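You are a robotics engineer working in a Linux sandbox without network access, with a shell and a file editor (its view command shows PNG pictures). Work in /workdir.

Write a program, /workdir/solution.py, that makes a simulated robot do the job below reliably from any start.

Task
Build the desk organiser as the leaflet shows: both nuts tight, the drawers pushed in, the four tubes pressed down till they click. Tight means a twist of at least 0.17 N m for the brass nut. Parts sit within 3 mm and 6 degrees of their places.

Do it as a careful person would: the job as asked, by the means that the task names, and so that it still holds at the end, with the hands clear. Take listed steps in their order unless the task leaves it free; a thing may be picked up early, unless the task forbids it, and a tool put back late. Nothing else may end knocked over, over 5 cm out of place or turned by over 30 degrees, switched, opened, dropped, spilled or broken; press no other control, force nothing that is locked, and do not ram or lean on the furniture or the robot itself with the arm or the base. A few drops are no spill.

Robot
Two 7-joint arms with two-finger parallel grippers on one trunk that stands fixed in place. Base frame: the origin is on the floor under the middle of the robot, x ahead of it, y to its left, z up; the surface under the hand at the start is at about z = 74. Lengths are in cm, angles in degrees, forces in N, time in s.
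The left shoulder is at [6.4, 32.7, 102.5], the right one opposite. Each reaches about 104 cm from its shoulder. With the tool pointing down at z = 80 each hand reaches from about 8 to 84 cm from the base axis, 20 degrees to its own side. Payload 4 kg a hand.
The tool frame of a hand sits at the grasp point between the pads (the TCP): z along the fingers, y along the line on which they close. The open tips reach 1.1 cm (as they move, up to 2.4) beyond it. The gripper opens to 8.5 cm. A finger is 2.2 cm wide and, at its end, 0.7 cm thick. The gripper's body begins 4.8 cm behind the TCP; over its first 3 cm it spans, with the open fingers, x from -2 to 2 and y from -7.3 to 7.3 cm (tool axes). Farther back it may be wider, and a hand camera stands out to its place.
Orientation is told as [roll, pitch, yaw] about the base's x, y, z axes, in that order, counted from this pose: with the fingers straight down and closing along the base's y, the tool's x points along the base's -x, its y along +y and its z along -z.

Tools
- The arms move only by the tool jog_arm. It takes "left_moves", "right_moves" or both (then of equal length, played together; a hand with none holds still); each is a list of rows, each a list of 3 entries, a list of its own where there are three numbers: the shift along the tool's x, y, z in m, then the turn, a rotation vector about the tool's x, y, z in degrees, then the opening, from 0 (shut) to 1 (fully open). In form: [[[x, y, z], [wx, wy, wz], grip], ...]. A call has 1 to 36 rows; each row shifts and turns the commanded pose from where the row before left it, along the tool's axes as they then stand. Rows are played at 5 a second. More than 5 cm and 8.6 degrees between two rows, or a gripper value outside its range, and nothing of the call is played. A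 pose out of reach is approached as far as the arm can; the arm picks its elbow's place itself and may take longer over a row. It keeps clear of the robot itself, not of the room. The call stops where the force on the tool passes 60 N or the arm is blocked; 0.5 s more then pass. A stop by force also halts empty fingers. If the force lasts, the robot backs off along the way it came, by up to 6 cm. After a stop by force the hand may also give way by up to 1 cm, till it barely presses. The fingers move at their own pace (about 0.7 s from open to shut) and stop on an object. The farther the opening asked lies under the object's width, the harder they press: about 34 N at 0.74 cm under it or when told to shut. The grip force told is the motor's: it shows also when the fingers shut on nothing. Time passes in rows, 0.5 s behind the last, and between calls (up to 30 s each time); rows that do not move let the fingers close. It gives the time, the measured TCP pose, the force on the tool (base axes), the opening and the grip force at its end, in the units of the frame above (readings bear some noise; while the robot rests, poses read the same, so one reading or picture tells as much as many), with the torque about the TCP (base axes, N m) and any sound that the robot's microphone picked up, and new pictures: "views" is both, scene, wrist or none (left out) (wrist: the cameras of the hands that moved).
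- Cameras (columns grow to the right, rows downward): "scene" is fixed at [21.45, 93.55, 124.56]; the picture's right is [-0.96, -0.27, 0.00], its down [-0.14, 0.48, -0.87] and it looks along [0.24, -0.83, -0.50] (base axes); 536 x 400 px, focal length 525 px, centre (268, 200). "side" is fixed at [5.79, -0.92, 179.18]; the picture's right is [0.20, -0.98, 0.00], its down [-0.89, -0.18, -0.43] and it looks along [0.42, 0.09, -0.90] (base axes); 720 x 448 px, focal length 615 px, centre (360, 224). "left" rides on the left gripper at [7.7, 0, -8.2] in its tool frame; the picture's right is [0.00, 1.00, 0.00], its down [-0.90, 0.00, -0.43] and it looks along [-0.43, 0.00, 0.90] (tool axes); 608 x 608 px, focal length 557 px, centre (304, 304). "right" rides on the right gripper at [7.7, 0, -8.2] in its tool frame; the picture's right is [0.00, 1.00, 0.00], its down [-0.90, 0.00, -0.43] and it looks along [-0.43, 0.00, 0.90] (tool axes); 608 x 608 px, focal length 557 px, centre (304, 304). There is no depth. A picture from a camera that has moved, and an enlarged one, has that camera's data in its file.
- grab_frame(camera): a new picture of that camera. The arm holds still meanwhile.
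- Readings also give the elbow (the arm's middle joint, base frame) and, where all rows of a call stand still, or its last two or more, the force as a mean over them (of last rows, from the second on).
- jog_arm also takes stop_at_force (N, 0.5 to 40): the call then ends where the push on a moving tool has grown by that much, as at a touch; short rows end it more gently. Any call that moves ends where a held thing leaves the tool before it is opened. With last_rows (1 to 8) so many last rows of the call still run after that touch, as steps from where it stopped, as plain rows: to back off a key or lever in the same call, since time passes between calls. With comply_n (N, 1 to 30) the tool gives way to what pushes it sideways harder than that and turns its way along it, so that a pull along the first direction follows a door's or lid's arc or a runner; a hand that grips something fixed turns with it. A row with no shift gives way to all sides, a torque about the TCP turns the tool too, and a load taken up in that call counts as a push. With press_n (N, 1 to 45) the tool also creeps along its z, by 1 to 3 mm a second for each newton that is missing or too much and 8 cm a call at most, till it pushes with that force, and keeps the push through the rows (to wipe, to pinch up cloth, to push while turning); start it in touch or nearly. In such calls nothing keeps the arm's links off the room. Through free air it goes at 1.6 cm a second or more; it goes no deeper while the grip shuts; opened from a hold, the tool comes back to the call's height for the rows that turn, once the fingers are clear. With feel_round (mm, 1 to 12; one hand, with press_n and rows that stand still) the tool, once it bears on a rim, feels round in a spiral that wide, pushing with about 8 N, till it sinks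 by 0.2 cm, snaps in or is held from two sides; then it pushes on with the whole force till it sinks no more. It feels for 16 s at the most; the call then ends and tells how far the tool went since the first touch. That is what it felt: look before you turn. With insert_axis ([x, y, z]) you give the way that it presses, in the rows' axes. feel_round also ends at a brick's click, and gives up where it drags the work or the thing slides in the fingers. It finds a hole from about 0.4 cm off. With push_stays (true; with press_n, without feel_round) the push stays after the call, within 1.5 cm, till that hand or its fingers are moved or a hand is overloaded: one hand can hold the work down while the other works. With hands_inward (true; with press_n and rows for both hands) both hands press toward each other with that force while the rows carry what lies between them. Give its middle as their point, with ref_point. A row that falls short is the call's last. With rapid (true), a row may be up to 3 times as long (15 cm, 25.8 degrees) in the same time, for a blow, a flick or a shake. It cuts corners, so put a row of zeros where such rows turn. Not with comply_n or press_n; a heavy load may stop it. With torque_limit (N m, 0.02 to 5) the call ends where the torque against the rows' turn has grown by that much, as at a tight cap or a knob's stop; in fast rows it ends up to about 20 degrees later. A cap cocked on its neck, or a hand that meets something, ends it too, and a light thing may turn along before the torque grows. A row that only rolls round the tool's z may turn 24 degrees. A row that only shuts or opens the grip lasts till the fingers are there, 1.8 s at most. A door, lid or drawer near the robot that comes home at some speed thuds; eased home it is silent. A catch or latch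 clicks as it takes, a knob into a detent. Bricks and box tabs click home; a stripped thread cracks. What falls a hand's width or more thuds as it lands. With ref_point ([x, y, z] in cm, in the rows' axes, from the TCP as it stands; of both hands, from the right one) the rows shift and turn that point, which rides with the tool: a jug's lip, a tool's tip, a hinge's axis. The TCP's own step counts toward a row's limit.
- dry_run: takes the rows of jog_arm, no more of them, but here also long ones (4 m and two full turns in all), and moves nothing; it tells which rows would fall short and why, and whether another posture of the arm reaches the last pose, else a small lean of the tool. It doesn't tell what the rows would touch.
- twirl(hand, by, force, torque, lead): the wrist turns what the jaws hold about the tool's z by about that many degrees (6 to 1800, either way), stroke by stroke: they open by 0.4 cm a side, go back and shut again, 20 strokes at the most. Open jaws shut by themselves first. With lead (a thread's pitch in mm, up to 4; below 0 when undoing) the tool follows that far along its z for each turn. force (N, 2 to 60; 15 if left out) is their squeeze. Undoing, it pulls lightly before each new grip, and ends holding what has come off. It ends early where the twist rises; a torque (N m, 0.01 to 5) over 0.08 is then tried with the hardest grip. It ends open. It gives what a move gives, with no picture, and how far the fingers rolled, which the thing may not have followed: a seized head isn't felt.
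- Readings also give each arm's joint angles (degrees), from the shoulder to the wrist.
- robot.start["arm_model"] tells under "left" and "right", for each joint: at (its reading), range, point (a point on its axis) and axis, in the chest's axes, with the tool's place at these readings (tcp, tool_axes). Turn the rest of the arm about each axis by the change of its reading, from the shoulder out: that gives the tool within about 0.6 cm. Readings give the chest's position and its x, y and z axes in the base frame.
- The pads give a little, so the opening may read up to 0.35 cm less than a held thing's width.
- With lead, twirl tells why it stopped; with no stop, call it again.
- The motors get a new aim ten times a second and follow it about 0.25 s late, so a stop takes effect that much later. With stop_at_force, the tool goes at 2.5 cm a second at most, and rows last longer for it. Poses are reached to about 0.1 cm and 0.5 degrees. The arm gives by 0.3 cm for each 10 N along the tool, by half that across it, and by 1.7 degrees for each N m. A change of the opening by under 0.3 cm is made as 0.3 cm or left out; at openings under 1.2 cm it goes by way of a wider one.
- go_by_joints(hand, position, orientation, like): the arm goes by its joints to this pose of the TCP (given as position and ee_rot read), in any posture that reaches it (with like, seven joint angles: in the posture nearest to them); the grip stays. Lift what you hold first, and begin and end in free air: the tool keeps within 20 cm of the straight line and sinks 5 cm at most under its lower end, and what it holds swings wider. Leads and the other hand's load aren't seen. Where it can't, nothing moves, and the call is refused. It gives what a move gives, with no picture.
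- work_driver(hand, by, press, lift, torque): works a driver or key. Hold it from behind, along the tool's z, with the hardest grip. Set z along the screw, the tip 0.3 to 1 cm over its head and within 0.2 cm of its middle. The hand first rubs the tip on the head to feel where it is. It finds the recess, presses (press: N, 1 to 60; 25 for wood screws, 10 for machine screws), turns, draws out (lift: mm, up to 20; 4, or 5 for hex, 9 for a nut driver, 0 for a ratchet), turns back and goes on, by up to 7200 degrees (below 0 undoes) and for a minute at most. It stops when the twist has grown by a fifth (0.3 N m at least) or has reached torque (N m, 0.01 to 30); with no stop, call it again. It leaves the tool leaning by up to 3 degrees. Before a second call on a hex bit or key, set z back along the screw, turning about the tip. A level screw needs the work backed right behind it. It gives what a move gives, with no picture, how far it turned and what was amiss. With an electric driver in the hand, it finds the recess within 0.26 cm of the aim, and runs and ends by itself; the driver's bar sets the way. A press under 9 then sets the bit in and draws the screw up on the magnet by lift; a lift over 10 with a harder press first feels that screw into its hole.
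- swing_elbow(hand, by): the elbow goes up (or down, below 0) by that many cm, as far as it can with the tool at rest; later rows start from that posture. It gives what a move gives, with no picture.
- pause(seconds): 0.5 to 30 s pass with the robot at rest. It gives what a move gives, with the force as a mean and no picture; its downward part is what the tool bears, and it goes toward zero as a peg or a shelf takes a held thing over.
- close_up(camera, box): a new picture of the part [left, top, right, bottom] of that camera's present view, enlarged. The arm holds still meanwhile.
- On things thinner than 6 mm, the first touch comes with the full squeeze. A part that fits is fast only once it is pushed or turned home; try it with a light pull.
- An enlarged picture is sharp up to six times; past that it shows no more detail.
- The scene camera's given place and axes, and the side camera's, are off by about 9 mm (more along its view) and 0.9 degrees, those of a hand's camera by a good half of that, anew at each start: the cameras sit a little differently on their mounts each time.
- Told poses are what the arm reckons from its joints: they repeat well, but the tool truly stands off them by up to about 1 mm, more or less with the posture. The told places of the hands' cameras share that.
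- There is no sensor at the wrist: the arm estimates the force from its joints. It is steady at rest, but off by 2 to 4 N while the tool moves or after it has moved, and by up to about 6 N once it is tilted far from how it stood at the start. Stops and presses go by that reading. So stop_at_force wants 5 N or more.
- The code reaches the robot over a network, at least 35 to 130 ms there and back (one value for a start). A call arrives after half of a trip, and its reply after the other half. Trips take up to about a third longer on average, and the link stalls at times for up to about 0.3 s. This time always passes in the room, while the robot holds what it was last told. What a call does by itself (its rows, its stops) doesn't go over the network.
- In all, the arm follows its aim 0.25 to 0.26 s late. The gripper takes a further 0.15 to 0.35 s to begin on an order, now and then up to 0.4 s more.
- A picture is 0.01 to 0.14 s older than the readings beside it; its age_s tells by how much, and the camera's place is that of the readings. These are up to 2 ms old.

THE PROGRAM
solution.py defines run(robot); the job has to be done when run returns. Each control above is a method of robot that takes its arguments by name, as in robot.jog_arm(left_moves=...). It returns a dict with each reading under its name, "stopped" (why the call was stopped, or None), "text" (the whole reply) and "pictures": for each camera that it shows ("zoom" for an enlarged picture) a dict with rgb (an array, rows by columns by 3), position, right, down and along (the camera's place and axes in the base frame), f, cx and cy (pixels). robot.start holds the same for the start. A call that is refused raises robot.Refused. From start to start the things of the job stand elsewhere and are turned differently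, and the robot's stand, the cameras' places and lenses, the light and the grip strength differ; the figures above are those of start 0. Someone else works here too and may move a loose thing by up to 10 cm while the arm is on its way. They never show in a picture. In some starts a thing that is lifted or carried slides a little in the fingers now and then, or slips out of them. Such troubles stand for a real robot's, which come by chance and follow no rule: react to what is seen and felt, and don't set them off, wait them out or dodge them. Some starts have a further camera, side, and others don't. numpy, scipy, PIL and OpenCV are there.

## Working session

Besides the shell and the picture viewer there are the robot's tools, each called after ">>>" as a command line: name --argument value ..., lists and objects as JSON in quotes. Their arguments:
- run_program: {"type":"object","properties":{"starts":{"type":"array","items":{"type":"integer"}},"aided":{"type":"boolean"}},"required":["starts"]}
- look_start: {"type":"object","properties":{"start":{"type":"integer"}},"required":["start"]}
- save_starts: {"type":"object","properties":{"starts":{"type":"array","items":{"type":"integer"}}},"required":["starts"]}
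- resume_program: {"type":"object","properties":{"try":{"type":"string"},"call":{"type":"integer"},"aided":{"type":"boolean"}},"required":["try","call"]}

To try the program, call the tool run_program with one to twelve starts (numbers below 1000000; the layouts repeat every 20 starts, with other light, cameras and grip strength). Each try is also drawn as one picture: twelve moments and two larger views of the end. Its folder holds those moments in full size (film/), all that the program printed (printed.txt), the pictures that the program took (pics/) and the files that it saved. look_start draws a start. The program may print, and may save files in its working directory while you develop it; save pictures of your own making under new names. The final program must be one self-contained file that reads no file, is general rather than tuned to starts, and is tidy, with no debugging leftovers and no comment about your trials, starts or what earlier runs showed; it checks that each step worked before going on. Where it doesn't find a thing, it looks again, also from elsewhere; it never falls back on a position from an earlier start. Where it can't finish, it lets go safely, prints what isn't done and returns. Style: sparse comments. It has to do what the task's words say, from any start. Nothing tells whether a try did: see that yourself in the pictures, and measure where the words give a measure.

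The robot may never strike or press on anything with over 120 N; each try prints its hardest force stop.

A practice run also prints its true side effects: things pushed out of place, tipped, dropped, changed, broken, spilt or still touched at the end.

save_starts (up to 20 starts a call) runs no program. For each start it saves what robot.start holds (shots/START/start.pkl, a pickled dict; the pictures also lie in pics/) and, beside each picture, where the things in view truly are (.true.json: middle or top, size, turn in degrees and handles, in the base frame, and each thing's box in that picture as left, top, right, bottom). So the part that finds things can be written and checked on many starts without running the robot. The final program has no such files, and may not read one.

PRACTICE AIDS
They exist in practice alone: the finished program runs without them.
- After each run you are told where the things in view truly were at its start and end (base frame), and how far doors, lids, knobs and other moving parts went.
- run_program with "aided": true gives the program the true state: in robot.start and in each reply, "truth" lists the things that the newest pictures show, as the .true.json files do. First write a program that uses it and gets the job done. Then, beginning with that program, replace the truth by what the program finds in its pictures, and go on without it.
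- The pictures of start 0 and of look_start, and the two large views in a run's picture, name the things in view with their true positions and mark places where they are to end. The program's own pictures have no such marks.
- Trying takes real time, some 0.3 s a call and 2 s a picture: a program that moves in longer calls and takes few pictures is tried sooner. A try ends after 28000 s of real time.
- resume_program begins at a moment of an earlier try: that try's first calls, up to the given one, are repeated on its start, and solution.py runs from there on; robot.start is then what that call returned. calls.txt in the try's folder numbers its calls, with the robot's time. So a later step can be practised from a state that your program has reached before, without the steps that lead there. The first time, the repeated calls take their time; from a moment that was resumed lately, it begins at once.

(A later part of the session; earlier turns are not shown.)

```bash
cd /workdir && cat src/d_parts.py src/e_vision.py
```

```text
ALONG_X = np.array([Y, Z, X]).T
ALONG_Y = np.array([X, Z, -Y]).T


def oblong(x0, x1, y0, y1):
    return np.array([[x0, y0], [x1, y0], [x1, y1], [x0, y1]], float)


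def circle(radius, x=0.0, y=0.0, n=32):
    a = np.arange(n) * 2 * np.pi / n
    return np.c_[x + radius * np.cos(a), y + radius * np.sin(a)]


def rounded(x0, x1, y0, y1, r):
    arcs = circle(r, n=24)[np.arange(25) % 24]
    centres = [(x1 - r, y1 - r), (x0 + r, y1 - r), (x0 + r, y0 + r), (x1 - r, y0 + r)]
    return np.vstack([arcs[6 * i:6 * i + 7] + c for i, c in enumerate(centres)])


def mirrored(half):
    return np.array(half + [(-x, y) for x, y in half[::-1]], float)


def walk(outline, spacing):
    """Points along a closed outline, with the direction and the number of the side at each."""
    sides = np.roll(outline, -1, 0) - outline
    lengths = np.linalg.norm(sides, axis=1)
    n = max(int(lengths.sum() / spacing), 12)
    s = (np.arange(n) + 0.5) * lengths.sum() / n
    i = np.searchsorted(np.cumsum(lengths), s)
    return outline[i] + unit(sides[i]) * (s - np.cumsum(lengths)[i] + lengths[i])[:, None], unit(sides[i]), i


def lifted(points, z):
    return np.c_[points, np.full(len(points), z)]


class Prism:
    """A convex outline drawn out from low to high along the third of the axes."""

    def __init__(self, outline, low, high, paint="wood", axes=np.eye(3), sharp=True):
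        self.outline = cv2.convexHull(np.float32(outline))[:, 0].astype(float)
        self.low, self.high, self.paint, self.axes, self.sharp = low, high, paint, axes, sharp
        sides = unit(np.roll(self.outline, -1, 0) - self.outline)
        self.flanks = lifted(np.c_[sides[:, 1], -sides[:, 0]], 0)
        self.normals = np.vstack([self.flanks, Z, -Z]) @ axes.T
        self.offsets = np.r_[(self.flanks[:, :2] * self.outline).sum(1), high, -low]
        self.corners = np.vstack([lifted(self.outline, low), lifted(self.outline, high)]) @ axes.T

    def distance(self, points):
        return (points @ self.normals.T - self.offsets).max(1)

    def hides(self, eye, points, margin):
        rate = (points - eye) @ self.normals.T
        room = self.offsets + margin - self.normals @ eye
        t = room / np.where(abs(rate) < 1e-9, 1e-9, rate)
        enter, leave = np.where(rate < 0, t, 0).max(1), np.where(rate >= 0, t, 1).min(1)
        return enter < leave

    def edges(self, spacing):
        """Rows of point, direction, the normals of both faces, and kind (1: seen only as an outline)."""
        points, along, i = walk(self.outline, spacing)
        rows = [np.c_[lifted(points, z), lifted(along, 0), self.flanks[i], np.tile(n, (len(i), 1)), 0 * i]
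                for z, n in ((self.low, -Z), (self.high, Z))]
        count = max(1, int((self.high - self.low) / spacing))
        for corner, a, b in zip(self.outline, self.flanks, np.roll(self.flanks, 1, 0)):
            rows.append([np.r_[corner, z, Z, a, b, a @ b > 0.88]
                         for z in self.low + (np.arange(count) + 0.5) / count * (self.high - self.low)])
        rows = np.vstack(rows)
        return np.c_[(rows[:, :12].reshape(-1, 3) @ self.axes.T).reshape(-1, 12), rows[:, 12]]

    def skin(self, spacing):
        """Rows of point and normal on the faces."""
        def ticks(a, b):
            n = max(1, round((b - a) / spacing))
            return a + (np.arange(n) + 0.5) / n * (b - a)

        points, _, i = walk(self.outline, spacing)
        rows = [np.c_[lifted(points, z), self.flanks[i]] for z in ticks(self.low, self.high)]
        grid = np.array(list(itertools.product(*map(ticks, self.outline.min(0), self.outline.max(0)))))
        grid = grid[(grid @ self.flanks[:, :2].T - self.offsets[:-2]).max(1) < -0.05]
        rows += [np.c_[lifted(grid, z), np.tile(n, (len(grid), 1))] for z, n in ((self.low, -Z), (self.high, Z))]
        return (np.vstack(rows).reshape(-1, 3) @ self.axes.T).reshape(-1, 6)


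def box(x0, x1, y0, y1, z0, z1, paint="wood", sharp=True):
    return Prism(oblong(x0, x1, y0, y1), z0, z1, paint, sharp=sharp)


def plate(outline, paint="wood"):
    return Prism(outline, -0.3, 0.3, paint, ALONG_Y)


class Shape:
    """Prisms with holes (outline, height, facing), sampled for edges and colours."""

    def __init__(self, prisms, holes=(), spacing=0.25, grain=0.6):
        self.prisms = prisms
        self.corners = np.vstack([p.corners for p in prisms])
        self.low, self.high = self.corners.min(0), self.corners.max(0)
        self.middle = (self.low + self.high) / 2
        self.radius = np.linalg.norm(self.corners - self.middle, axis=1).max()
        edges, skin, self.paints = [np.zeros((0, 13))], [], []
        for prism in prisms:
            others = [p for p in prisms if p is not prism]
            if prism.sharp:
                e = prism.edges(spacing)
                across = 0.03 * (e[:, 6:9] - e[:, 9:12]) * (1 - e[:, 12:])
                edges.append(e[(clearance(others, e[:, :3] + across) > -0.005)
                               & (clearance(others, e[:, :3] - across) > -0.005)])
            s = prism.skin(grain)
            s = s[clearance(others, s[:, :3] + 0.03 * s[:, 3:]) > 0]
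            for outline, _, _ in holes:
                if prism.paint == "wood":
                    s = s[Prism(outline, -99, 99).distance(s[:, :3]) > 0.15]
            skin.append(s)
            self.paints += [prism.paint] * len(s)
        for outline, z, facing in holes:
            points, along, i = walk(outline, spacing / 1.5)
            inward = lifted(np.c_[-along[:, 1], along[:, 0]], 0)
            edges.append(np.c_[lifted(points, z), lifted(along, 0), inward, np.tile(facing * Z, (len(i), 1)), 0 * i + 2])
        self.edges, self.skin, self.paints = np.vstack(edges), np.vstack(skin), np.array(self.paints)
        self.hull = np.vstack([self.skin[:, :3], self.corners] + [p.edges(grain)[:, :3] for p in prisms if len(p.outline) < 9])

    def distance(self, points, horizon=1.5):
        near = points[((points > self.low - horizon) & (points < self.high + horizon)).all(1)]
        return float(clearance(self.prisms, near).min(initial=horizon))


def room_between(a, pose_a, b, pose_b):
    """About how far apart two shapes are, up to 1.5 cm."""
    d = pose_a.inv @ pose_b
    if norm(d @ b.middle - np.clip(d @ b.middle, a.low, a.high)) > b.radius + 1.5:
        return 1.5
    return min(a.distance(d @ b.hull), b.distance(d.inv @ a.hull))


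def clearance(prisms, points):
    return np.min([p.distance(points) for p in prisms], axis=0) if prisms else np.full(len(points), 99.0)


def slot(x, y, length):
    return oblong(x - length / 2 - 0.02, x + length / 2 + 0.02, y - 0.32, y + 0.32)


def tab(x, length, root, way):
    shank, tip = sorted((root, root + 0.66 * way)), sorted((root + 0.66 * way, root + 0.8 * way))
    return [box(x - length / 2, x + length / 2, -0.3, 0.3, *shank),
            box(x - length / 2 + 0.14, x + length / 2 - 0.14, -0.16, 0.16, *tip)]


def tube(length, paint):
    return Shape([Prism(circle(1.5), 0, length, paint), Prism(circle(1.0), -0.66, 0, paint),
                  Prism(circle(0.86), -0.8, -0.66, paint)], [(circle(1.32), length, 1)])


# Frames: x to the back, y to the left, z up from the face that the part rests on when built in.
BOARD_TOP, FLOOR_TOP, WALL_HEIGHT, DECK_THICKNESS, ROD_TOP = 1.3, 1.3, 4.2, 0.9, 7.3
DECK_TOP = FLOOR_TOP + WALL_HEIGHT + DECK_THICKNESS
WALL_SLOTS = [slot(x, y, 2.0) for x in (-2.8, 2.8) for y in (-10, 0, 10)]
RODS = [(2.0, 11.9), (2.0, -11.9)]
TUBE_HOLES = {"green": (-2.7, 3.0), "yellow": (-2.7, 7.7), "blue": (2.7, 3.0), "pink": (2.7, 7.7)}
TUBE_LENGTHS = {"green": 6.0, "yellow": 6.0, "blue": 9.0, "pink": 9.0}
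SHAPES = {
    "floor": Shape([Prism(rounded(-7.2, 5.5, -13.5, 13.5, 0.6), 0.15, FLOOR_TOP),
                    box(4.05, 4.85, 0.8, 9.2, FLOOR_TOP, 2.5), box(4.05, 4.85, -9.2, -0.8, FLOOR_TOP, 2.5)]
                   + [Prism(circle(0.25, *rod, n=8), FLOOR_TOP, ROD_TOP, "steel", sharp=False) for rod in RODS],
                   [(s, FLOOR_TOP, 1) for s in WALL_SLOTS], spacing=0.4, grain=1.2),
    "deck": Shape([Prism(rounded(-5.5, 5.5, -13.5, 13.5, 0.6), 0, DECK_THICKNESS),
                   plate(mirrored([(1.58, 0.9), (2.95, 5.9), (2.95, 6.15), (2.42, 7.45), (2.15, 7.78), (1.75, 7.9)]))],
                  [(s, DECK_THICKNESS, 1) for s in WALL_SLOTS + [slot(0, -2.8, 2.4), slot(0, -5.6, 2.4), slot(0, -8.2, 5.0)]
                   + [circle(1.025, *h) for h in TUBE_HOLES.values()] + [circle(0.32, *r) for r in RODS]],
                  spacing=0.4, grain=1.2),
    "wall": Shape([box(-5, 5, -0.3, 0.3, 0, WALL_HEIGHT)]
                  + [p for x in (-2.8, 2.8) for p in tab(x, 2.0, 0, -1) + tab(x, 2.0, WALL_HEIGHT, 1)], spacing=0.2),
    "cheek": Shape([plate(mirrored([(2.2, 0), (2.0, 2.68)]))] + tab(0, 2.4, 0, -1)
                   + [plate(vec((2.0, 2.68), (1.7, 4.4), (0.9, 4.4), (0.45, 3.6), (0.45, 2.68)) * (s, 1)) for s in (1, -1)],
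                   spacing=0.12, grain=0.45),
    "divider": Shape([plate(mirrored([(4.8, 0), (4.8, 5.5), (4.73, 6.02), (4.45, 6.6), (3.98, 7.08), (3.4, 7.4), (2.8, 7.5)]),
                            "teal")] + tab(0, 5.0, 0, -1), spacing=0.2),
    "reel": Shape([Prism(circle(2.4, n=48), -0.95, 0.95, "tape", ALONG_Y), Prism(circle(1.44), -0.96, 0.96, "red", ALONG_Y),
                   Prism(circle(0.4, n=16), -1.95, 1.95, "red", ALONG_Y)], spacing=0.2, grain=0.45),
    "nut": Shape([Prism(circle(1.2), 0.5, 1.3, "brass"), Prism(circle(1.1), 0.4, 1.4, "brass"),
                  Prism(circle(0.63, n=24), 0, 0.4, "brass")],
                 [(circle(0.25), 1.4, 1), (circle(0.25), 0, -1)], spacing=0.15, grain=0.35),
    "drawer": Shape([box(-4.47, 4.47, -4.53, 4.53, 0.07, 0.4), box(-4.47, -4.08, -4.53, 4.53, 0.4, 3.9),
                     box(4.08, 4.47, -4.53, 4.53, 0.4, 3.9), box(-4.08, 4.08, -4.53, -4.14, 0.4, 3.9),
                     box(-4.08, 4.08, 4.14, 4.53, 0.4, 3.9), box(-4.51, -4.47, -4.53, 4.53, 0.07, 3.9, "teal"),
                     Prism(circle(0.7, 0, 2.2, 24), -5.8, -4.51, "brass", ALONG_X)], spacing=0.3, grain=0.7),
    "board": Shape([box(-15, 15, -11.65, 11.65, 0, BOARD_TOP, "board")], spacing=0.7, grain=1.8),
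    "leaflet": Shape([Prism(vec((0, 0), (16, 0), (16, 40), (10, 40)), -36, 23, axes=ALONG_Y, sharp=False)], grain=5),
    **{colour: tube(length, colour) for colour, length in TUBE_LENGTHS.items()},
}


def tip_reach(opening):
    return float(np.interp(opening, (0, 2, 4, 6, 8.5), (2.4, 2.36, 2.2, 1.85, 1.1)))


@functools.lru_cache(maxsize=None)
def _gripper(opening):
    h, tip = opening / 2, tip_reach(opening)
    knuckle = (6.4 + 0.6 * min(opening / 4, 1), -7.4 - opening / 8.5)
    prisms = [box(-2, 2, -2.4, 2.4, -7, -4.7, sharp=False), Prism(circle(4.3, n=12), -14.5, -7, sharp=False),
              Prism(circle(4.8, n=12), -36, -14.5, sharp=False), box(-5.8, -3, -2, 2, -14, -7.2, sharp=False),
              Prism(vec((3, -10.5), (6.2, -7.2), (9.8, -8.9), (8.3, -12.2), (3, -13.5)), -2.3, 2.3, axes=ALONG_Y, sharp=False)]
    for side in (1, -1):
        for half_width, outline in (
                (1.1, [(h, tip), (h + 0.7, tip), (h + 0.7, tip - 3.75), (h, tip - 3.75)]),
                (0.75, [(h + 0.7, tip - 0.6), (h + 1.15, tip - 0.6), (h + 1.35, tip - 1.2), (h + 1.35, tip - 3.75),
                        (h + 0.7, tip - 3.75)]),
                (1.45, [(h + 0.1, tip - 3.75), (h + 1.35, tip - 3.75), (h + 2.85, tip - 4.3), knuckle, (knuckle[0], -9.5),
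                        (2.4, -9.5), (min(h, 2.4), -6)]),
                (2.0, [(h + 0.1, tip - 4.2), (h + 1.4, tip - 4.2), (2.4, -9), (0.6, -9)])):
            prisms.append(Prism(np.array(outline) * (side, 1), -half_width, half_width, axes=ALONG_X, sharp=False))
    shape = Shape(prisms, grain=0.5)
    cells = np.where(shape.hull[:, 2:] > -3, 0.35, np.where(shape.hull[:, 2:] > -14, 1.0, 2.2))
    shape.hull = shape.hull[np.unique(np.c_[np.round(shape.hull / cells), cells], axis=0, return_index=True)[1]]
    return shape


def gripper(opening):
    return _gripper(round(float(opening) * 5) / 5)


# Each paint is a stretch in (log red/green, log green/blue) with the table as white, and a width.
PAINTS = {
    "table": ((-0.01, -0.02), (0.04, 0.07), 0.04), "wood": ((0.10, 0.18), (0.26, 0.48), 0.03),
    "board": ((0.21, 0.18), (0.33, 0.38), 0.025), "tape": ((0.25, 0.58), (0.34, 0.9), 0.05),
    "brass": ((0.14, 0.7), (0.38, 1.25), 0.13), "yellow": ((0.22, 0.85), (0.26, 1.9), 0.08),
    "red": ((0.65, 0.2), (1.2, 0.15), 0.15), "pink": ((0.42, -0.05), (0.72, -0.2), 0.1),
    "blue": ((0.0, -0.26), (-0.6, -0.75), 0.13), "teal": ((-0.2, 0.12), (-1.0, 0.0), 0.1),
    "green": ((-0.2, 0.45), (-0.7, 1.0), 0.16),
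}
TONES = np.float32([[0.35, 0.5, 0.15], [1.2, -1.2, 0], [0.35, 0.35, -0.7]])
DIRECTIONS = 8


def white_of(pictures):
    pixels = np.vstack([cv2.resize(np.float32(rgb), None, fx=0.25, fy=0.25, interpolation=cv2.INTER_AREA).reshape(-1, 3)
                        for rgb in pictures]) + 1
    grey = pixels[(pixels.max(1) < 1.3 * pixels.min(1)) & (pixels.max(1) < 252)]
    if len(grey) < 200:
        return vec(135, 132, 120)
    return np.median(grey[grey[:, 1] >= np.percentile(grey[:, 1], 60)], axis=0)


class View:
    """A picture from a hand camera, with the tool pose at which it was taken."""

    def __init__(self, picture, tcp, mount, opening, white=None):
        axes = Rotation.from_matrix(np.array([picture["right"], picture["down"], picture["along"]]).T).as_matrix()
        self.tool = Pose(tcp, axes @ CAMERA.R.T)
        self.camera = self.tool @ mount
        self.f, self.centre = picture["f"], vec(picture["cx"], picture["cy"]) - 0.5
        self.rgb, self.fingers = np.asarray(picture["rgb"]), gripper(opening)
        self.white = white_of([self.rgb]) if white is None else white
        self.size = vec(*self.rgb.shape[1::-1])
        self.smooth = cv2.GaussianBlur(np.float32(self.rgb), (0, 0), 0.8) + 12
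        self.paints = {}

    def project(self, points):
        q = (points - self.camera.p) @ self.camera.R
        return q[..., :2] / np.maximum(q[..., 2:], 0.5) * self.f + self.centre

    def on_level(self, pixels, z):
        pixels = np.atleast_2d(pixels)
        rays = lifted((pixels - self.centre) / self.f, 1) @ self.camera.R.T
        return self.camera.p + rays * ((z - self.camera.p[2]) / np.minimum(rays[:, 2:], -0.05))

    def inside(self, pixels, border=3):
        return ((pixels > border) & (pixels < self.size - 1 - border)).all(-1)

    def scale(self, point):
        return self.f / max(norm(point - self.camera.p), 1.0)

    def blind(self):
        """The fingers and the picture's border."""
        mask = np.ones(self.rgb.shape[:2], np.uint8)
        mask[2:-2, 2:-2] = 0
        for prism in self.fingers.prisms[5:]:
            cv2.fillConvexPoly(mask, cv2.convexHull(np.int32(self.project(self.tool @ prism.corners))), 1)
        return cv2.dilate(mask, np.ones((5, 5), np.uint8)) > 0

    def chroma(self):
        logs = np.log(cv2.GaussianBlur(np.float32(self.rgb), (0, 0), 1.1) / np.float32(self.white) + 0.06)
        return logs[..., :2] - logs[..., 1:]

    def paint(self, name):
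        """How well each pixel matches the paint, from 0 to 1."""
        if name not in self.paints:
            a, b, width = map(np.float32, PAINTS[name])
            d = self.chroma - a
            d -= np.clip(d @ (b - a) / ((b - a) @ (b - a)), 0, 1)[..., None] * (b - a)
            match = 1 / (1 + ((d * d).sum(2) / (1.7 * width) ** 2) ** 3)
            self.paints[name] = np.where(self.blind, np.float32(0.5), match)
        return self.paints[name]

    def edge_gaps(self):
        """For each direction, the distance from each pixel to the next edge that runs across it."""
        tones = cv2.transform(np.log(self.smooth), TONES)
        dx, dy = (cv2.Sobel(tones, -1, *d, scale=0.125) for d in ((1, 0), (0, 1)))
        xx, yy, xy = (dx * dx).sum(2), (dy * dy).sum(2), (dx * dy).sum(2)
        way = 0.5 * np.arctan2(2 * xy, xx - yy)
        size = np.sqrt(np.hypot(2 * xy, xx - yy))
        low = max(0.018, 2.5 * float(np.median(size)))
        edges = cv2.Canny(*(np.int16(1000 * size * f(way)) for f in (np.cos, np.sin)), 1000 * low, 1800 * low, L2gradient=True)
        edges = (edges > 0) & ~self.blind
        return np.array([cv2.distanceTransform(np.uint8(~(edges & (abs(wrap(way / np.pi * DIRECTIONS - k, DIRECTIONS)) < 0.95))),
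                                               cv2.DIST_L2, 3) for k in range(DIRECTIONS)])

    def cells(self, pixels):
        column, row = np.moveaxis(np.clip(pixels + 0.5, 0, self.size - 1).astype(int), -1, 0)
        return row, column

    def unhidden(self, points, blockers):
        """Which points are in the picture and not behind the fingers or the (shape, pose, margin) blockers."""
        seen = self.inside(self.project(points))
        for shape, pose, margin in [(self.fingers, self.tool, 0.06), *blockers]:
            eye, local = pose.inv @ self.camera.p, pose.inv @ points
            if not seen.any():
                break
            if np.linalg.norm(np.cross(unit(local[seen] - eye), shape.middle - eye), axis=1).min() > shape.radius + 0.3:
                continue
            for prism in shape.prisms:
                if prism.distance(eye[None])[0] > 1.5:
                    seen[seen] = ~prism.hides(eye, local[seen], margin)
        return seen

    def visible_edges(self, shape, pose, blockers):
        e = shape.edges
        e = e[facing(e, unit(pose.inv @ self.camera.p - e[:, :3]))]
        return e[self.unhidden(pose @ e[:, :3], [(shape, pose, -0.025), *blockers])]

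    def colour_match(self, shape, pose, blockers):
        """The paint of each visible point of the shape's faces, and how well the picture matches it."""
        s = shape.skin
        keep = ((unit(pose.inv @ self.camera.p - s[:, :3]) * s[:, 3:]).sum(1) > 0.25) & (shape.paints != "steel")
        keep[keep] = self.unhidden(pose @ s[keep, :3], [(shape, pose, -0.025), *blockers])
        return shape.paints[keep], self.match(shape.paints[keep], pose @ s[keep, :3])

    def match(self, paints, points):
        row, column = self.cells(self.project(points))
        match = np.zeros(row.shape)
        for name in np.unique(paints):
            match[..., paints == name] = self.paint(name)[row[..., paints == name], column[..., paints == name]]
        return match

    def across(self, edges, pose):
        """Pixels of the edge points and the picture's directions across them (for a hole's rim: inward)."""
        points = pose @ edges[:, :3]
        pixels = self.project(points)
        along = unit(self.project(points + 0.01 * edges[:, 3:6] @ pose.R.T) - pixels)
        normals = np.c_[-along[:, 1], along[:, 0]]
        flip = ((self.project(points + 0.01 * edges[:, 6:9] @ pose.R.T) - pixels) * normals).sum(1) < 0
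        return pixels, np.where(flip[:, None], -normals, normals)

    def find_edges(self, edges, pose, reach):
        """Looks across each edge point for the picture's edge: its pixel, the direction across it, and a weight."""
        pixels, normals = self.across(edges, pose)
        ticks = np.arange(-np.ceil(reach) - 2.5, np.ceil(reach) + 2.6, 0.5)
        along = np.c_[normals[:, 1], -normals[:, 0]]
        profile = 0
        for side in (-1.5, 0, 1.5):
            at = np.float32(pixels[:, None] + normals[:, None] * ticks[:, None] + side * along[:, None])
            profile += cv2.remap(self.smooth, at[..., 0], at[..., 1], cv2.INTER_CUBIC, borderMode=cv2.BORDER_REPLICATE) / 3
        rise, level, ticks = profile[:, 2:] - profile[:, :-2], profile[:, 1:-1], ticks[1:-1]
        slope = (rise / level) @ TONES.T
        strength = np.linalg.norm(slope, axis=2) * np.where((edges[:, 12:] == 2) & (slope[..., 0] > 0), 0.4, 1)
        here = strength[:, 3:-3]
        merit = np.where((here >= strength[:, 2:-4]) & (here > strength[:, 4:-2]) & (here > 0.012),
                         np.sqrt(np.minimum(here, 0.15)) * np.exp(-(ticks[3:-3] / reach) ** 2), 0)
        row, best = np.arange(len(edges)), merit.argmax(1) + 3
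        weights = (merit.max(1) > 0) * np.clip(strength[row, best] / 0.05, 0, 1)
        # Relative contrast peaks on an edge's dark side; the plain contrast gives its true place.
        near = rise[row[:, None], best[:, None] + np.arange(-3, 4)] / level[row, best][:, None]
        plain = ((near @ TONES.T) * slope[row, best][:, None]).sum(2)
        peak = plain[:, 1:-1].argmax(1) + 1
        a, b, c = (plain[row, peak + k] for k in (-1, 0, 1))
        shift = ticks[best + peak - 3] + np.clip(0.25 * (a - c) / np.minimum(a - 2 * b + c, -1e-9), -0.3, 0.3)
        return pixels + normals * shift[:, None], normals, weights


def facing(edges, to_eye):
    a, b, kind = (to_eye * edges[:, 6:9]).sum(-1), (to_eye * edges[:, 9:12]).sum(-1), edges[:, 12]
    return (np.where(kind == 0, np.maximum(a, b) > 0, np.where(kind == 1, a * b < 0, b > 0.2))
            & (abs((to_eye * edges[:, 3:6]).sum(-1)) < 0.97))


def spread(shifts, turns, frame=np.eye(3)):
    """Information matrix of a pose with these standard deviations along the frame's axes (cm, degrees)."""
    both = np.kron(np.eye(2), frame)
    return both @ np.diag(1 / np.r_[shifts, turns] ** 2) @ both.T


class Fit:
    """Pulls a shape's edges onto those in the pictures; the prior is an information matrix about centre."""

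    def __init__(self, shape, pose, views, prior, blockers=(), reach=0.4, centre=None):
        self.shape, self.views, self.blockers = shape, views, blockers
        centre = centre or pose
        for k, share in enumerate((1, 1, 0.6, 0.4, 0.25, 0.15, 0.1, 0.1)):
            if k in (0, 2, 5):
                seen = [(view, view.visible_edges(shape, pose, blockers)) for view in views]
                seen = [(view, edges) for view, edges in seen if len(edges) > 3]
            found = []
            for view, edges in seen:
                pixels = max(2.0, share * reach * view.scale(pose @ shape.middle))
                found.append((view, edges[:, :3], pixels, *view.find_edges(edges, pose, pixels)))
            for _ in range(3):
                information, pull, support = prior.copy(), prior @ pose.offset(centre), [np.zeros(1)]
                for view, local, pixels, targets, normals, weights in found:
                    q = view.camera.inv @ (pose @ local)
                    miss = ((targets - view.project(pose @ local)) * normals).sum(1)
                    grad = view.f / q[:, 2:] * np.c_[normals, -(normals * q[:, :2]).sum(1) / q[:, 2]] @ view.camera.R.T @ pose.R
                    J = np.c_[grad, np.radians(np.cross(local, grad))]
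                    w = weights / (1 + (miss / (0.3 * pixels)) ** 2) ** 2 / max(1.0, 0.3 * pixels) ** 2
                    information += J.T @ (J * w[:, None])
                    pull += J.T @ (w * miss)
                    support.append(np.minimum(weights * 2, 1) * (abs(miss) < max(1.2, 0.035 * view.scale(pose @ shape.middle))))
                pose = pose.nudged(np.linalg.solve(information, pull))
        support = np.concatenate(support)
        self.pose, self.information, self.support, self.count = pose, information, float(support.mean()), len(support)

    def colour(self):
        paints, match = map(np.concatenate, zip(*(v.colour_match(self.shape, self.pose, self.blockers) for v in self.views)))
        _, kind, counts = np.unique(paints, return_inverse=True, return_counts=True)
        weight = counts[kind] ** -0.5
        return float((match @ weight + 0.25) / (weight.sum() + 0.5))

    @property
    def quality(self):
        return self.support * min(1.0, self.colour / 0.9) * self.count / (self.count + 4)


def some(rows, n):
    return np.random.default_rng(0).permutation(len(rows))[:n]


def colour_merit(view, shape, rows, R, p):
    """For many poses (R, p) at once: how well the faces' colours match."""
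    skin, paints = shape.skin[rows], shape.paints[rows]
    eye = np.einsum("nji,nj->ni", R, view.camera.p - p)
    weight = np.clip(unit(eye) @ skin[:, 3:].T, 0, 0.5) + 1e-4
    match = view.match(paints, skin[:, :3] @ R.transpose(0, 2, 1) + p[:, None])
    return (match * weight).sum(1) / weight.sum(1)


def edge_merit(view, shape, rows, R, p, slack):
    """For many poses at once: the share of the edges that have a picture's edge within the slack."""
    edges = shape.edges[rows]
    eye = np.einsum("nji,nj->ni", R, view.camera.p - p)
    n, m = np.nonzero(facing(edges, unit(eye[:, None] - edges[:, :3])))
    points = np.einsum("kij,kj->ki", R[n], edges[m, :3]) + p[n]
    pixels = view.project(points)
    along = view.project(points + 0.01 * np.einsum("kij,kj->ki", R[n], edges[m, 3:6])) - pixels
    way = np.round(np.arctan2(along[:, 0], -along[:, 1]) / np.pi * DIRECTIONS).astype(int) % DIRECTIONS
    row, column = view.cells(pixels)
    reach = np.maximum(slack * view.f / np.linalg.norm(eye, axis=1), 1.5)[n]
    match = np.where(view.blind[row, column], 0.35, 1 / (1 + (view.edge_gaps[way, row, column] / reach) ** 2))
    return np.bincount(n, match, len(p)) / (np.bincount(n, minlength=len(p)) + 1)


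def search(view, shape, rest, yaws, spots, step, most=4, loose=False):
    """The best-looking poses of a shape that rests as told, over the spots (its middle, on the support) and yaws."""
    rest = rest.shifted(-(rest @ shape.middle) * (1, 1, 0))
    spots = spots[view.inside(view.project(spots + rest @ shape.middle), 0)]
    skin = np.flatnonzero(((rest @ shape.skin[:, :3])[:, 2] > 0.05) & (shape.skin[:, 3:] @ rest.R[2] > -0.5)
                          & (shape.paints != "steel"))
    edges = np.flatnonzero((rest @ shape.edges[:, :3])[:, 2] > -0.05)
    skin, edges = skin[some(skin, 90)], edges[some(edges, 260)]
    present = np.max([view.paint(name) * ~view.blind for name in np.unique(shape.paints[skin])], axis=0)
    size = 2 * int(min(0.4 * shape.radius, 2.0) * view.scale(view.on_level(view.centre, 76)[0])) + 1
    spots = spots[cv2.blur(present, (size, size))[view.cells(view.project(spots + rest @ shape.middle))] > 0.12]
    if not len(spots):
        return []

    def poses(states):
        R = Rotation.from_euler("xyz", states[:, 3:], degrees=True).as_matrix()
        return R @ rest.R, states[:, :3] + R @ rest.p

    def best(states, n, faces, rims=0, slack=0.0):
        merit = []
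        for part in np.array_split(states, len(states) // 3000 + 1):
            R, p = poses(part)
            merit.append(np.minimum(colour_merit(view, shape, skin[:faces], R, p), 0.9)
                         * (edge_merit(view, shape, edges[:rims], R, p, slack) if rims else 1))
        merit = np.concatenate(merit)
        order = np.argsort(-merit)[:n]
        order = order[merit[order] > 0.55 * merit.max()]
        return states[order], merit[order]

    states = np.array([np.c_[spots, np.zeros((len(spots), 2)), np.full(len(spots), yaw)] for yaw in yaws]).reshape(-1, 6)
    states, _ = best(states, 30000, 20)
    states, _ = best(states, 2500, 20, 50, step)
    states, _ = best(states, 600, 60, 260, 0.7 * step)
    seeds = []
    for state in states:
        if len(seeds) < 3 * most and all(norm(state[:2] - s[:2]) > 2 * step or abs(wrap(state[5] - s[5])) > 30 for s in seeds):
            seeds.append(state)
    rng = np.random.default_rng(0)
    swing = np.degrees(1 / shape.radius)
    scatter = step * vec(1, 1, loose, loose * swing, loose * swing, swing * (len(yaws) > 1))
    found = []
    for state in seeds:
        for share in (0.7, 0.5, 0.35, 0.2) * (1 + loose):
            (state,), (merit,) = best(np.vstack([state, state + share * scatter * rng.normal(size=(40, 6))]),
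                                      1, 60, 260, share * step)
        R, p = poses(state[None])
        found.append((merit, Pose(p[0], R[0])))
    return sorted(found, key=lambda f: -f[0])[:2 * most]
```

```bash
cd /workdir && cat src/f_world.py src/g_grasps.py
```

```text
def resting(kind, axis=X, degrees=0.0):
    R = turn(axis, degrees)
    return Pose((0, 0, -(SHAPES[kind].corners @ R[2]).min()), R)


# How things may rest: the pose on their support, the period of the yaw, the search step, and whether in a slot.
RESTS = {
    "floor": [(Pose(), 360, 1.0, False)],
    "deck": [(Pose(), 360, 1.0, False)],
    "board": [(Pose(), 180, 1.2, False)],
    "reel": [(Pose(1.6 * Z), 180, 0.45, True), (resting("reel"), 180, 0.45, False),
             (resting("reel", X, 63.5), 360, 0.45, False), (resting("reel", X, 90), 0, 0.45, False)],
    "nut": [(Pose(), 0, 0.3, False), (resting("nut", X, 180), 0, 0.3, False), (resting("nut", Y, 90), 360, 0.3, False)],
    "drawer": [(Pose(), 360, 0.7, False)] + [(resting("drawer", *r), 360, 0.7, False)
                                             for r in ((X, 90), (X, -90), (Y, 90), (X, 180))],
    **{kind: [(Pose(), 180, 0.35, True), (resting(kind, X, 90), period, 0.5, False)]
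       for kind, period in (("wall", 180), ("cheek", 360), ("divider", 360))},
    **{kind: [(Pose(), 0, 0.45, True), (resting(kind, Y, 90), 360, 0.5, False), (resting(kind, X, 180), 0, 0.45, False)]
       for kind in TUBE_LENGTHS},
}
PLATFORMS = {"board": BOARD_TOP, "floor": FLOOR_TOP, "deck": DECK_THICKNESS}
SEEN, CERTAIN = 0.5, 0.78


class Thing:
    def __init__(self, kind, pose):
        self.kind, self.shape, self.pose = kind, SHAPES[kind], pose
        self.seat = None

    @property
    def middle(self):
        return self.pose @ self.shape.middle

    @property
    def top(self):
        return (self.pose @ self.shape.corners)[:, 2].max()


def grid(low, high, step):
    return np.stack(np.meshgrid(*(np.arange(a, b + 1e-6, step) for a, b in zip(low, high))), -1).reshape(-1, 2)


class World:
    """What is known of the things on the table; a thing in a hand is not among them."""

    def __init__(self):
        self.table, self.things = 74.0, []

    def all(self, kind):
        return [t for t in self.things if t.kind == kind]

    def add(self, kind, pose):
        self.things.append(Thing(kind, pose))
        return self.things[-1]

    def blockers(self, skip=()):
        return [(t.shape, t.pose, -0.03 if t.kind in PLATFORMS else 0.05)
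                for t in self.things if t not in skip and t.kind != "leaflet"]

    def level(self, spots, skip=()):
        """The height of what a thing would rest on at these spots."""
        z = np.full(len(spots), self.table)
        for t in self.things:
            if t.kind in PLATFORMS and t not in skip:
                local = (t.pose.inv @ lifted(spots, t.pose.p[2]))[:, :2]
                on = ((local > t.shape.low[:2]) & (local < t.shape.high[:2])).all(1)
                z[on] = np.maximum(z[on], t.pose.p[2] + PLATFORMS[t.kind])
        return z

    def room(self, shape, pose, skip=()):
        """The least gap to the other things; flat supports count as a little farther, as their height is well known."""
        gaps = [(pose @ shape.corners)[:, 2].min() - self.table + 0.08]
        gaps += [room_between(shape, pose, t.shape, t.pose) + 0.08 * (t.kind in PLATFORMS) for t in self.things if t not in skip]
        return min(gaps)

    def taken(self, kind, pose, skip):
        """Whether a known thing already fills this place."""
        inner = pose @ (SHAPES[kind].skin[:, :3] - 0.15 * SHAPES[kind].skin[:, 3:])
        return any((clearance(t.shape.prisms, t.pose.inv @ inner) < 0.1).mean() > 0.3
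                   for t in self.things if t not in skip and t.kind not in PLATFORMS and t.kind != "leaflet"
                   and norm(t.middle - pose @ SHAPES[kind].middle) < t.shape.radius + SHAPES[kind].radius)

    def fit(self, kind, pose, views, skip=(), extra=(), reach=0.4, slack=1.0):
        spin = 0.3 if kind in ROUND and pose.tilt < 10 else 4
        prior = spread((0.6, 0.6, 0.15 * slack), (slack, slack, spin), pose.R.T)
        if kind in ROUND:
            prior[3:, 3:] += 10 * np.outer(ROUND[kind], ROUND[kind])
        return Fit(SHAPES[kind], pose, views, prior, self.blockers(skip) + list(extra), reach)

    def find(self, kind, views, low, high, skip=(), yaws=None, count=1, loose=False):
        """Up to count fits of a kind of thing whose middle lies between low and high, best first."""
        shape, fits = SHAPES[kind], []
        for rest, period, step, slotted in RESTS[kind]:
            spots = grid(low, high, step)
            spots = lifted(spots, self.table if kind in PLATFORMS else self.level(spots, skip))
            pitch = np.degrees(1.2 * step / shape.radius)
            turns = np.arange(0, period or 1, pitch)
            if slotted:
                spots = spots[spots[:, 2] > self.table + 0.5]
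                turns = [t.pose.yaw for t in self.things if t.kind in ("board", "floor")] if period else turns
            elif yaws is not None:
                turns = np.arange(yaws[0], yaws[1], pitch)
            poses = [f for view in views for f in search(view, shape, rest, turns, spots, step, count + 2, loose)]
            tried = []
            for _, pose in sorted(poses, key=lambda f: -f[0]):
                if len(tried) < 4 * count + 4 and not self.taken(kind, pose, skip) and not any(
                        norm(pose.p - p.p) < step and (not period or abs(wrap(pose.gap(p)[1], period)) < 12) for p in tried):
                    tried.append(pose)
                    fits.append(self.fit(kind, pose, views, skip, reach=0.8 * step, slack=1 + 4 * loose))
            kept = []
            for fit in sorted(fits, key=lambda f: -f.quality):
                if fit.quality > SEEN and all(room_between(shape, fit.pose, shape, k.pose) > -0.15
                                              and norm(fit.pose @ shape.middle - k.pose @ shape.middle) > 1.2 for k in kept):
                    kept.append(fit)
            if len(kept) >= count and kept[count - 1].quality > CERTAIN:
                break
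        return kept[:count]


ROUND = {"nut": Z, "reel": Y, **{kind: Z for kind in TUBE_LENGTHS}}


def calibrate(mount, views, things):
    """The camera's place on the hand, and the flat things' poses, from views of them from several sides."""
    poses = [t.pose for t in things]
    for rough in (True, False):
        sights = []
        for view, (i, thing) in itertools.product(views, enumerate(things)):
            view.camera, pose = view.tool @ mount, poses[i]
            if rough:
                spots = lifted(grid((pose @ thing.shape.middle)[:2] - 2.5, (pose @ thing.shape.middle)[:2] + 2.5, 0.5), pose.p[2])
                pose = next((p for _, p in search(view, thing.shape, Pose(), pose.yaw + vec(-1.5, 0, 1.5), spots, 0.5, 1)), pose)
            fit = Fit(thing.shape, pose, [view], spread((1, 1, 1), (1, 1, 2)), reach=0.5 if rough else 0.25)
            if fit.quality > 0.6 and fit.count > 120:
                noise = 9 * np.linalg.inv(fit.information) + np.diag([0.02] * 3 + [0.06] * 3) ** 2
                sights.append((view.tool, view.camera.inv @ fit.pose, i, np.linalg.cholesky(np.linalg.inv(noise)).T))

        def unpack(x):
            return CAMERA.nudged(x[:6]), [flat(*x[6 + 4 * i:10 + 4 * i]) for i in range(len(things))]

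        def misses(x):
            camera, at = unpack(x)
            return np.concatenate([x[:6] / 0.8, (x[6:] - first[6:]) / 5]
                                  + [w @ (tool @ camera @ seen).offset(at[i]) for tool, seen, i, w in sights])

        first = np.concatenate([CAMERA.offset(mount)] + [np.r_[p.p, p.yaw] for p in poses])
        x = least_squares(misses, first, loss="soft_l1", f_scale=2).x
        mount, poses = unpack(x)
    for view in views:
        view.camera = view.tool @ mount
    good = (abs(misses(x)[len(x):]).reshape(-1, 6).max(1) < 6)
    return mount, poses, len({id(s[0]) for s, ok in zip(sights, good) if ok})


class Grasp:
    """A way to hold a part: the tips end depth beyond the point, and the pads' middle lies aside of it."""

    def __init__(self, point, closing, approach, depth, width, spare, cost=0.0, fine=True, aside=0.0):
        R = np.array([np.cross(closing, approach), closing, approach]).T
        self.point = np.array(point, float)
        self.tool = Pose(self.point + R @ vec(aside, 0, depth - tip_reach(width)), R)
        self.width, self.opening, self.cost, self.fine = width, min(width + spare, FULL_OPENING), cost, fine


def leaning(point, closing, approach, leans, depth, width, spare, cost=0.0, fine=True, aside=0.0):
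    """Grasps that lean about the closing line, each with the camera on either side."""
    return [Grasp(point, way * closing, turn(closing, lean) @ approach, depth, width, spare, cost, fine, way * aside)
            for lean in leans for way in (1, -1)]


def by_edges(point, closing, width, aside=0.0):
    return [g for face in (Y, -Y) for g in leaning(point, closing, face, (0, 20, -20), 0.24, width, 1.4, 1, False, aside)]


@functools.lru_cache(maxsize=None)
def grasps(kind):
    few, many = (0, 15, -15, 30, -30), (0, 15, -15, 30, -30, 42, -42)
    if kind == "wall":
        found = (leaning((0, 0, 2.4), Y, -Z, many, 0.8, 0.6, 1.8) + leaning((3.2, 0, 2.4), Y, -Z, (20, 35, 50), 0.6, 0.6, 1.8, 2)
                 + by_edges((0, 0, 2.1), Z, 4.2) + by_edges((-2.8, 0, 2.1), Z, 5.8))
    elif kind == "cheek":
        found = (leaning((0, 0, 2.2), Y, -Z, many, 0.7, 0.6, 1.0) + leaning((0, 0, 3.4), Y, -Z, few, 0.3, 0.6, 1.0, 3)
                 + leaning((1.0, 0, 3.0), Y, -Z, (20, 35, 50), 0.7, 0.6, 1.0, 1.5) + by_edges((0, 0, 1.3), X, 4.2))
    elif kind == "divider":
        found = (leaning((0, 0, 5.4), Y, -Z, many, 0.7, 0.6, 1.8) + leaning((2.8, 0, 5.4), Y, -Z, (20, 35, 50), 0.6, 0.6, 1.8, 2)
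                 + by_edges((-3.2, 0, 3.75), Z, 7.5, 0.5))
    elif kind == "deck":
        found = leaning((0, 0, 5.6), Y, -Z, few, 0.7, 0.6, 2.4)
    elif kind == "drawer":
        found = [g for side in (1, -1) for g in leaning((-2.4, 4.33 * side, 2.5), Y, -Z, (0, -15), 0.7, 0.4, 1.6)
                 + leaning((-4.29, 2.3 * side, 2.5), X, -Z, (0,), 0.7, 0.44, 1.6, 0.5)]
    elif kind == "reel":
        found = (leaning((0, 0, 0), X, -Z, (0, 12, -12), 0.7, 4.8, 1.4) + leaning((0, 0, 1.6), Y, -Z, (0,), 0.25, 1.9, 1.2, 2)
                 + leaning((0, 0, 0), X, -Z, (30, 45, 60), 0.4, 4.8, 1.4, 1, False))
    elif kind == "nut":
        found = (leaning((0, 0, 0.9), Y, -Z, (0,), 0.4, 2.45, 1.3) + leaning((0, 0, 0.9), Y, -Z, (15,), 0.3, 2.45, 1.3, 0, False)
                 + leaning((0, 0, 0.9), Y, -Z, (35, 45, 55), 0.25, 2.45, 1.3, 0, False, -0.3)
                 + leaning((0, 0, 0.9), Y, -Z, (127, 135), 0.15, 2.45, 1.3, 0, False, 0.72))
    else:
        length = TUBE_LENGTHS[kind]
        found = (leaning((0, 0, length - 1.8), Y, -Z, (0, 15, 28), 0.9, 2.95, 1.0)
                 + leaning((0, 0, 1.3), Y, -Z, (90, 105), 0.9, 2.95, 1.6, 0, False)
                 + leaning((0, 0, 1.3), Y, -Z, (90,), 0.35, 2.95, 0.8, 1, False))
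    return [g for g in found if room_between(gripper(g.opening), g.tool, SHAPES[kind], Pose()) > 0.1]


@functools.lru_cache(maxsize=None)
def likenesses(kind):
    """The turns that leave a part as it is."""
    half = Pose(R=turn(Z, 180))
    if kind in ROUND:
        spins = [Pose(R=turn(ROUND[kind], a)) for a in range(0, 360, 15)]
        return spins + [half @ s for s in spins] if kind == "reel" else spins
    if kind == "wall":
        over = Pose(WALL_HEIGHT * Z, turn(Y, 180))
        return [Pose(), half, over, half @ over]
    return [Pose(), half] if kind in ("cheek", "divider") else [Pose()]


def squared_up(kind, pose):
    """The same pose of a round part, spun so that a level grasp is among its likenesses."""
    if kind not in ROUND:
        return pose
    axis, level = pose.R @ ROUND[kind], np.cross(Z, pose.R @ ROUND[kind])
    if norm(level) < 0.15:
        return pose
    mine = pose.R @ (X if kind == "reel" else Y)
    return Pose(pose.p, turn(axis, np.degrees(np.arctan2(np.cross(mine, level) @ axis, mine @ level))) @ pose.R)


class Stance:
    """A hand at a part that lies, or is to lie, at a pose."""

    def __init__(self, hand, grasp, pose, cost):
        self.hand, self.grasp, self.pose, self.cost = hand, grasp, pose, cost
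        self.tool = pose @ grasp.tool
        self.hover = self.tool.along(-HOVER)


HOVER = 6.5


class Planner:
    """Finds stances that the arms reach and that keep the grippers off everything else."""

    def __init__(self, world, hands):
        self.world, self.hands = world, hands

    def stances(self, kind, poses, hand, grasp, skip, most=1):
        options = [p @ like for p in poses for like in likenesses(kind)]
        options = sorted(((hand.strain(p @ grasp.tool), i) for i, p in enumerate(options)), key=lambda o: o[0]), options
        found = []
        for strain, i in options[0]:
            if strain == np.inf or (len(found) >= most and strain + grasp.cost > found[most - 1].cost):
                break
            stance = Stance(hand, grasp, options[1][i], strain + grasp.cost)
            if hand.strain(stance.hover) == np.inf:
                continue
            room = self.room(stance, skip)
            if room > 0.1:
                stance.cost += 3 * max(0.55 - room, 0) / 0.45
                found = sorted(found + [stance], key=lambda s: s.cost)
        return found[:most]

    def room(self, stance, skip):
        grasp, tool = stance.grasp, stance.tool
        room = self.world.room(gripper(grasp.opening), tool, skip)
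        for shape, pose in ((gripper(grasp.width), tool), (gripper(grasp.opening), tool.along(-2)),
                            (gripper(grasp.opening), stance.hover), (gripper(grasp.opening), stance.hover.up(4))):
            if room > 0.1:
                room = min(room, self.world.room(shape, pose, skip))
        return room

    def picks(self, thing):
        pose = squared_up(thing.kind, thing.pose)
        return [s for hand in self.hands for grasp in grasps(thing.kind)
                for s in self.stances(thing.kind, [pose], hand, grasp, [thing], 3)]

    def direct(self, thing, picks, goals, fine=True):
        """Pairs of stances in which one hand takes the thing to one of the goals, best first."""
        pairs, places = [], {}
        for pick in sorted(picks, key=lambda s: s.cost):
            key = pick.hand, pick.grasp
            if (pick.grasp.fine or not fine) and not (len(pairs) > 5 and pick.cost > pairs[5][0]):
                if key not in places:
                    places[key] = self.stances(thing.kind, goals, *key, [thing], 3)
                pairs += [(pick.cost + place.cost + pick.tool.gap(place.tool)[1] / 150, pick, place) for place in places[key]]
                pairs.sort(key=lambda p: p[0])
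        return [p[1:] for p in pairs]

    def meetings(self, kind, pick, spot):
        """Stances of both hands in which the other hand takes the part over in a fine grasp, best first."""
        giver, taker = pick.hand, next(h for h in self.hands if h is not pick.hand)
        a, found = pick.grasp.tool, []
        for grasp, like in itertools.product([g for g in grasps(kind) if g.fine], likenesses(kind)):
            b = like @ grasp.tool
            down, across = unit(a.R[:, 2] + b.R[:, 2]), unit(a.R[:, 2] - b.R[:, 2])
            if not 50 < angle(a.R[:, 2], b.R[:, 2]) < 125:
                continue
            for yaw, lean in itertools.product((0, 25, -25), (0, -20)):
                R = (turn(Z, yaw) @ turn(Y, lean) @ np.array([-Z, -giver.sign * Y, -giver.sign * X]).T
                     @ np.array([down, across, np.cross(down, across)]))
                pose = Pose(spot - R @ SHAPES[kind].middle, R)
                cost = giver.strain(pose @ a) + taker.strain(pose @ b) + grasp.cost + abs(yaw) / 100
                if cost < np.inf:
                    found.append((cost, Stance(giver, pick.grasp, pose, 0), Stance(taker, grasp, pose @ like, 0)))
        for _, give, take in sorted(found, key=lambda f: f[0]):
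            if all(room_between(gripper(p), give.tool.along(-i), gripper(q), take.tool.along(-j)) > 0.35
                   for p, i, q, j in ((give.grasp.width, 0, take.grasp.opening, 0), (give.grasp.opening, 0, take.grasp.width, 0),
                                      (give.grasp.width, 0, take.grasp.opening, 3), (give.grasp.opening, 3, take.grasp.width, 0))):
                yield give, take
```

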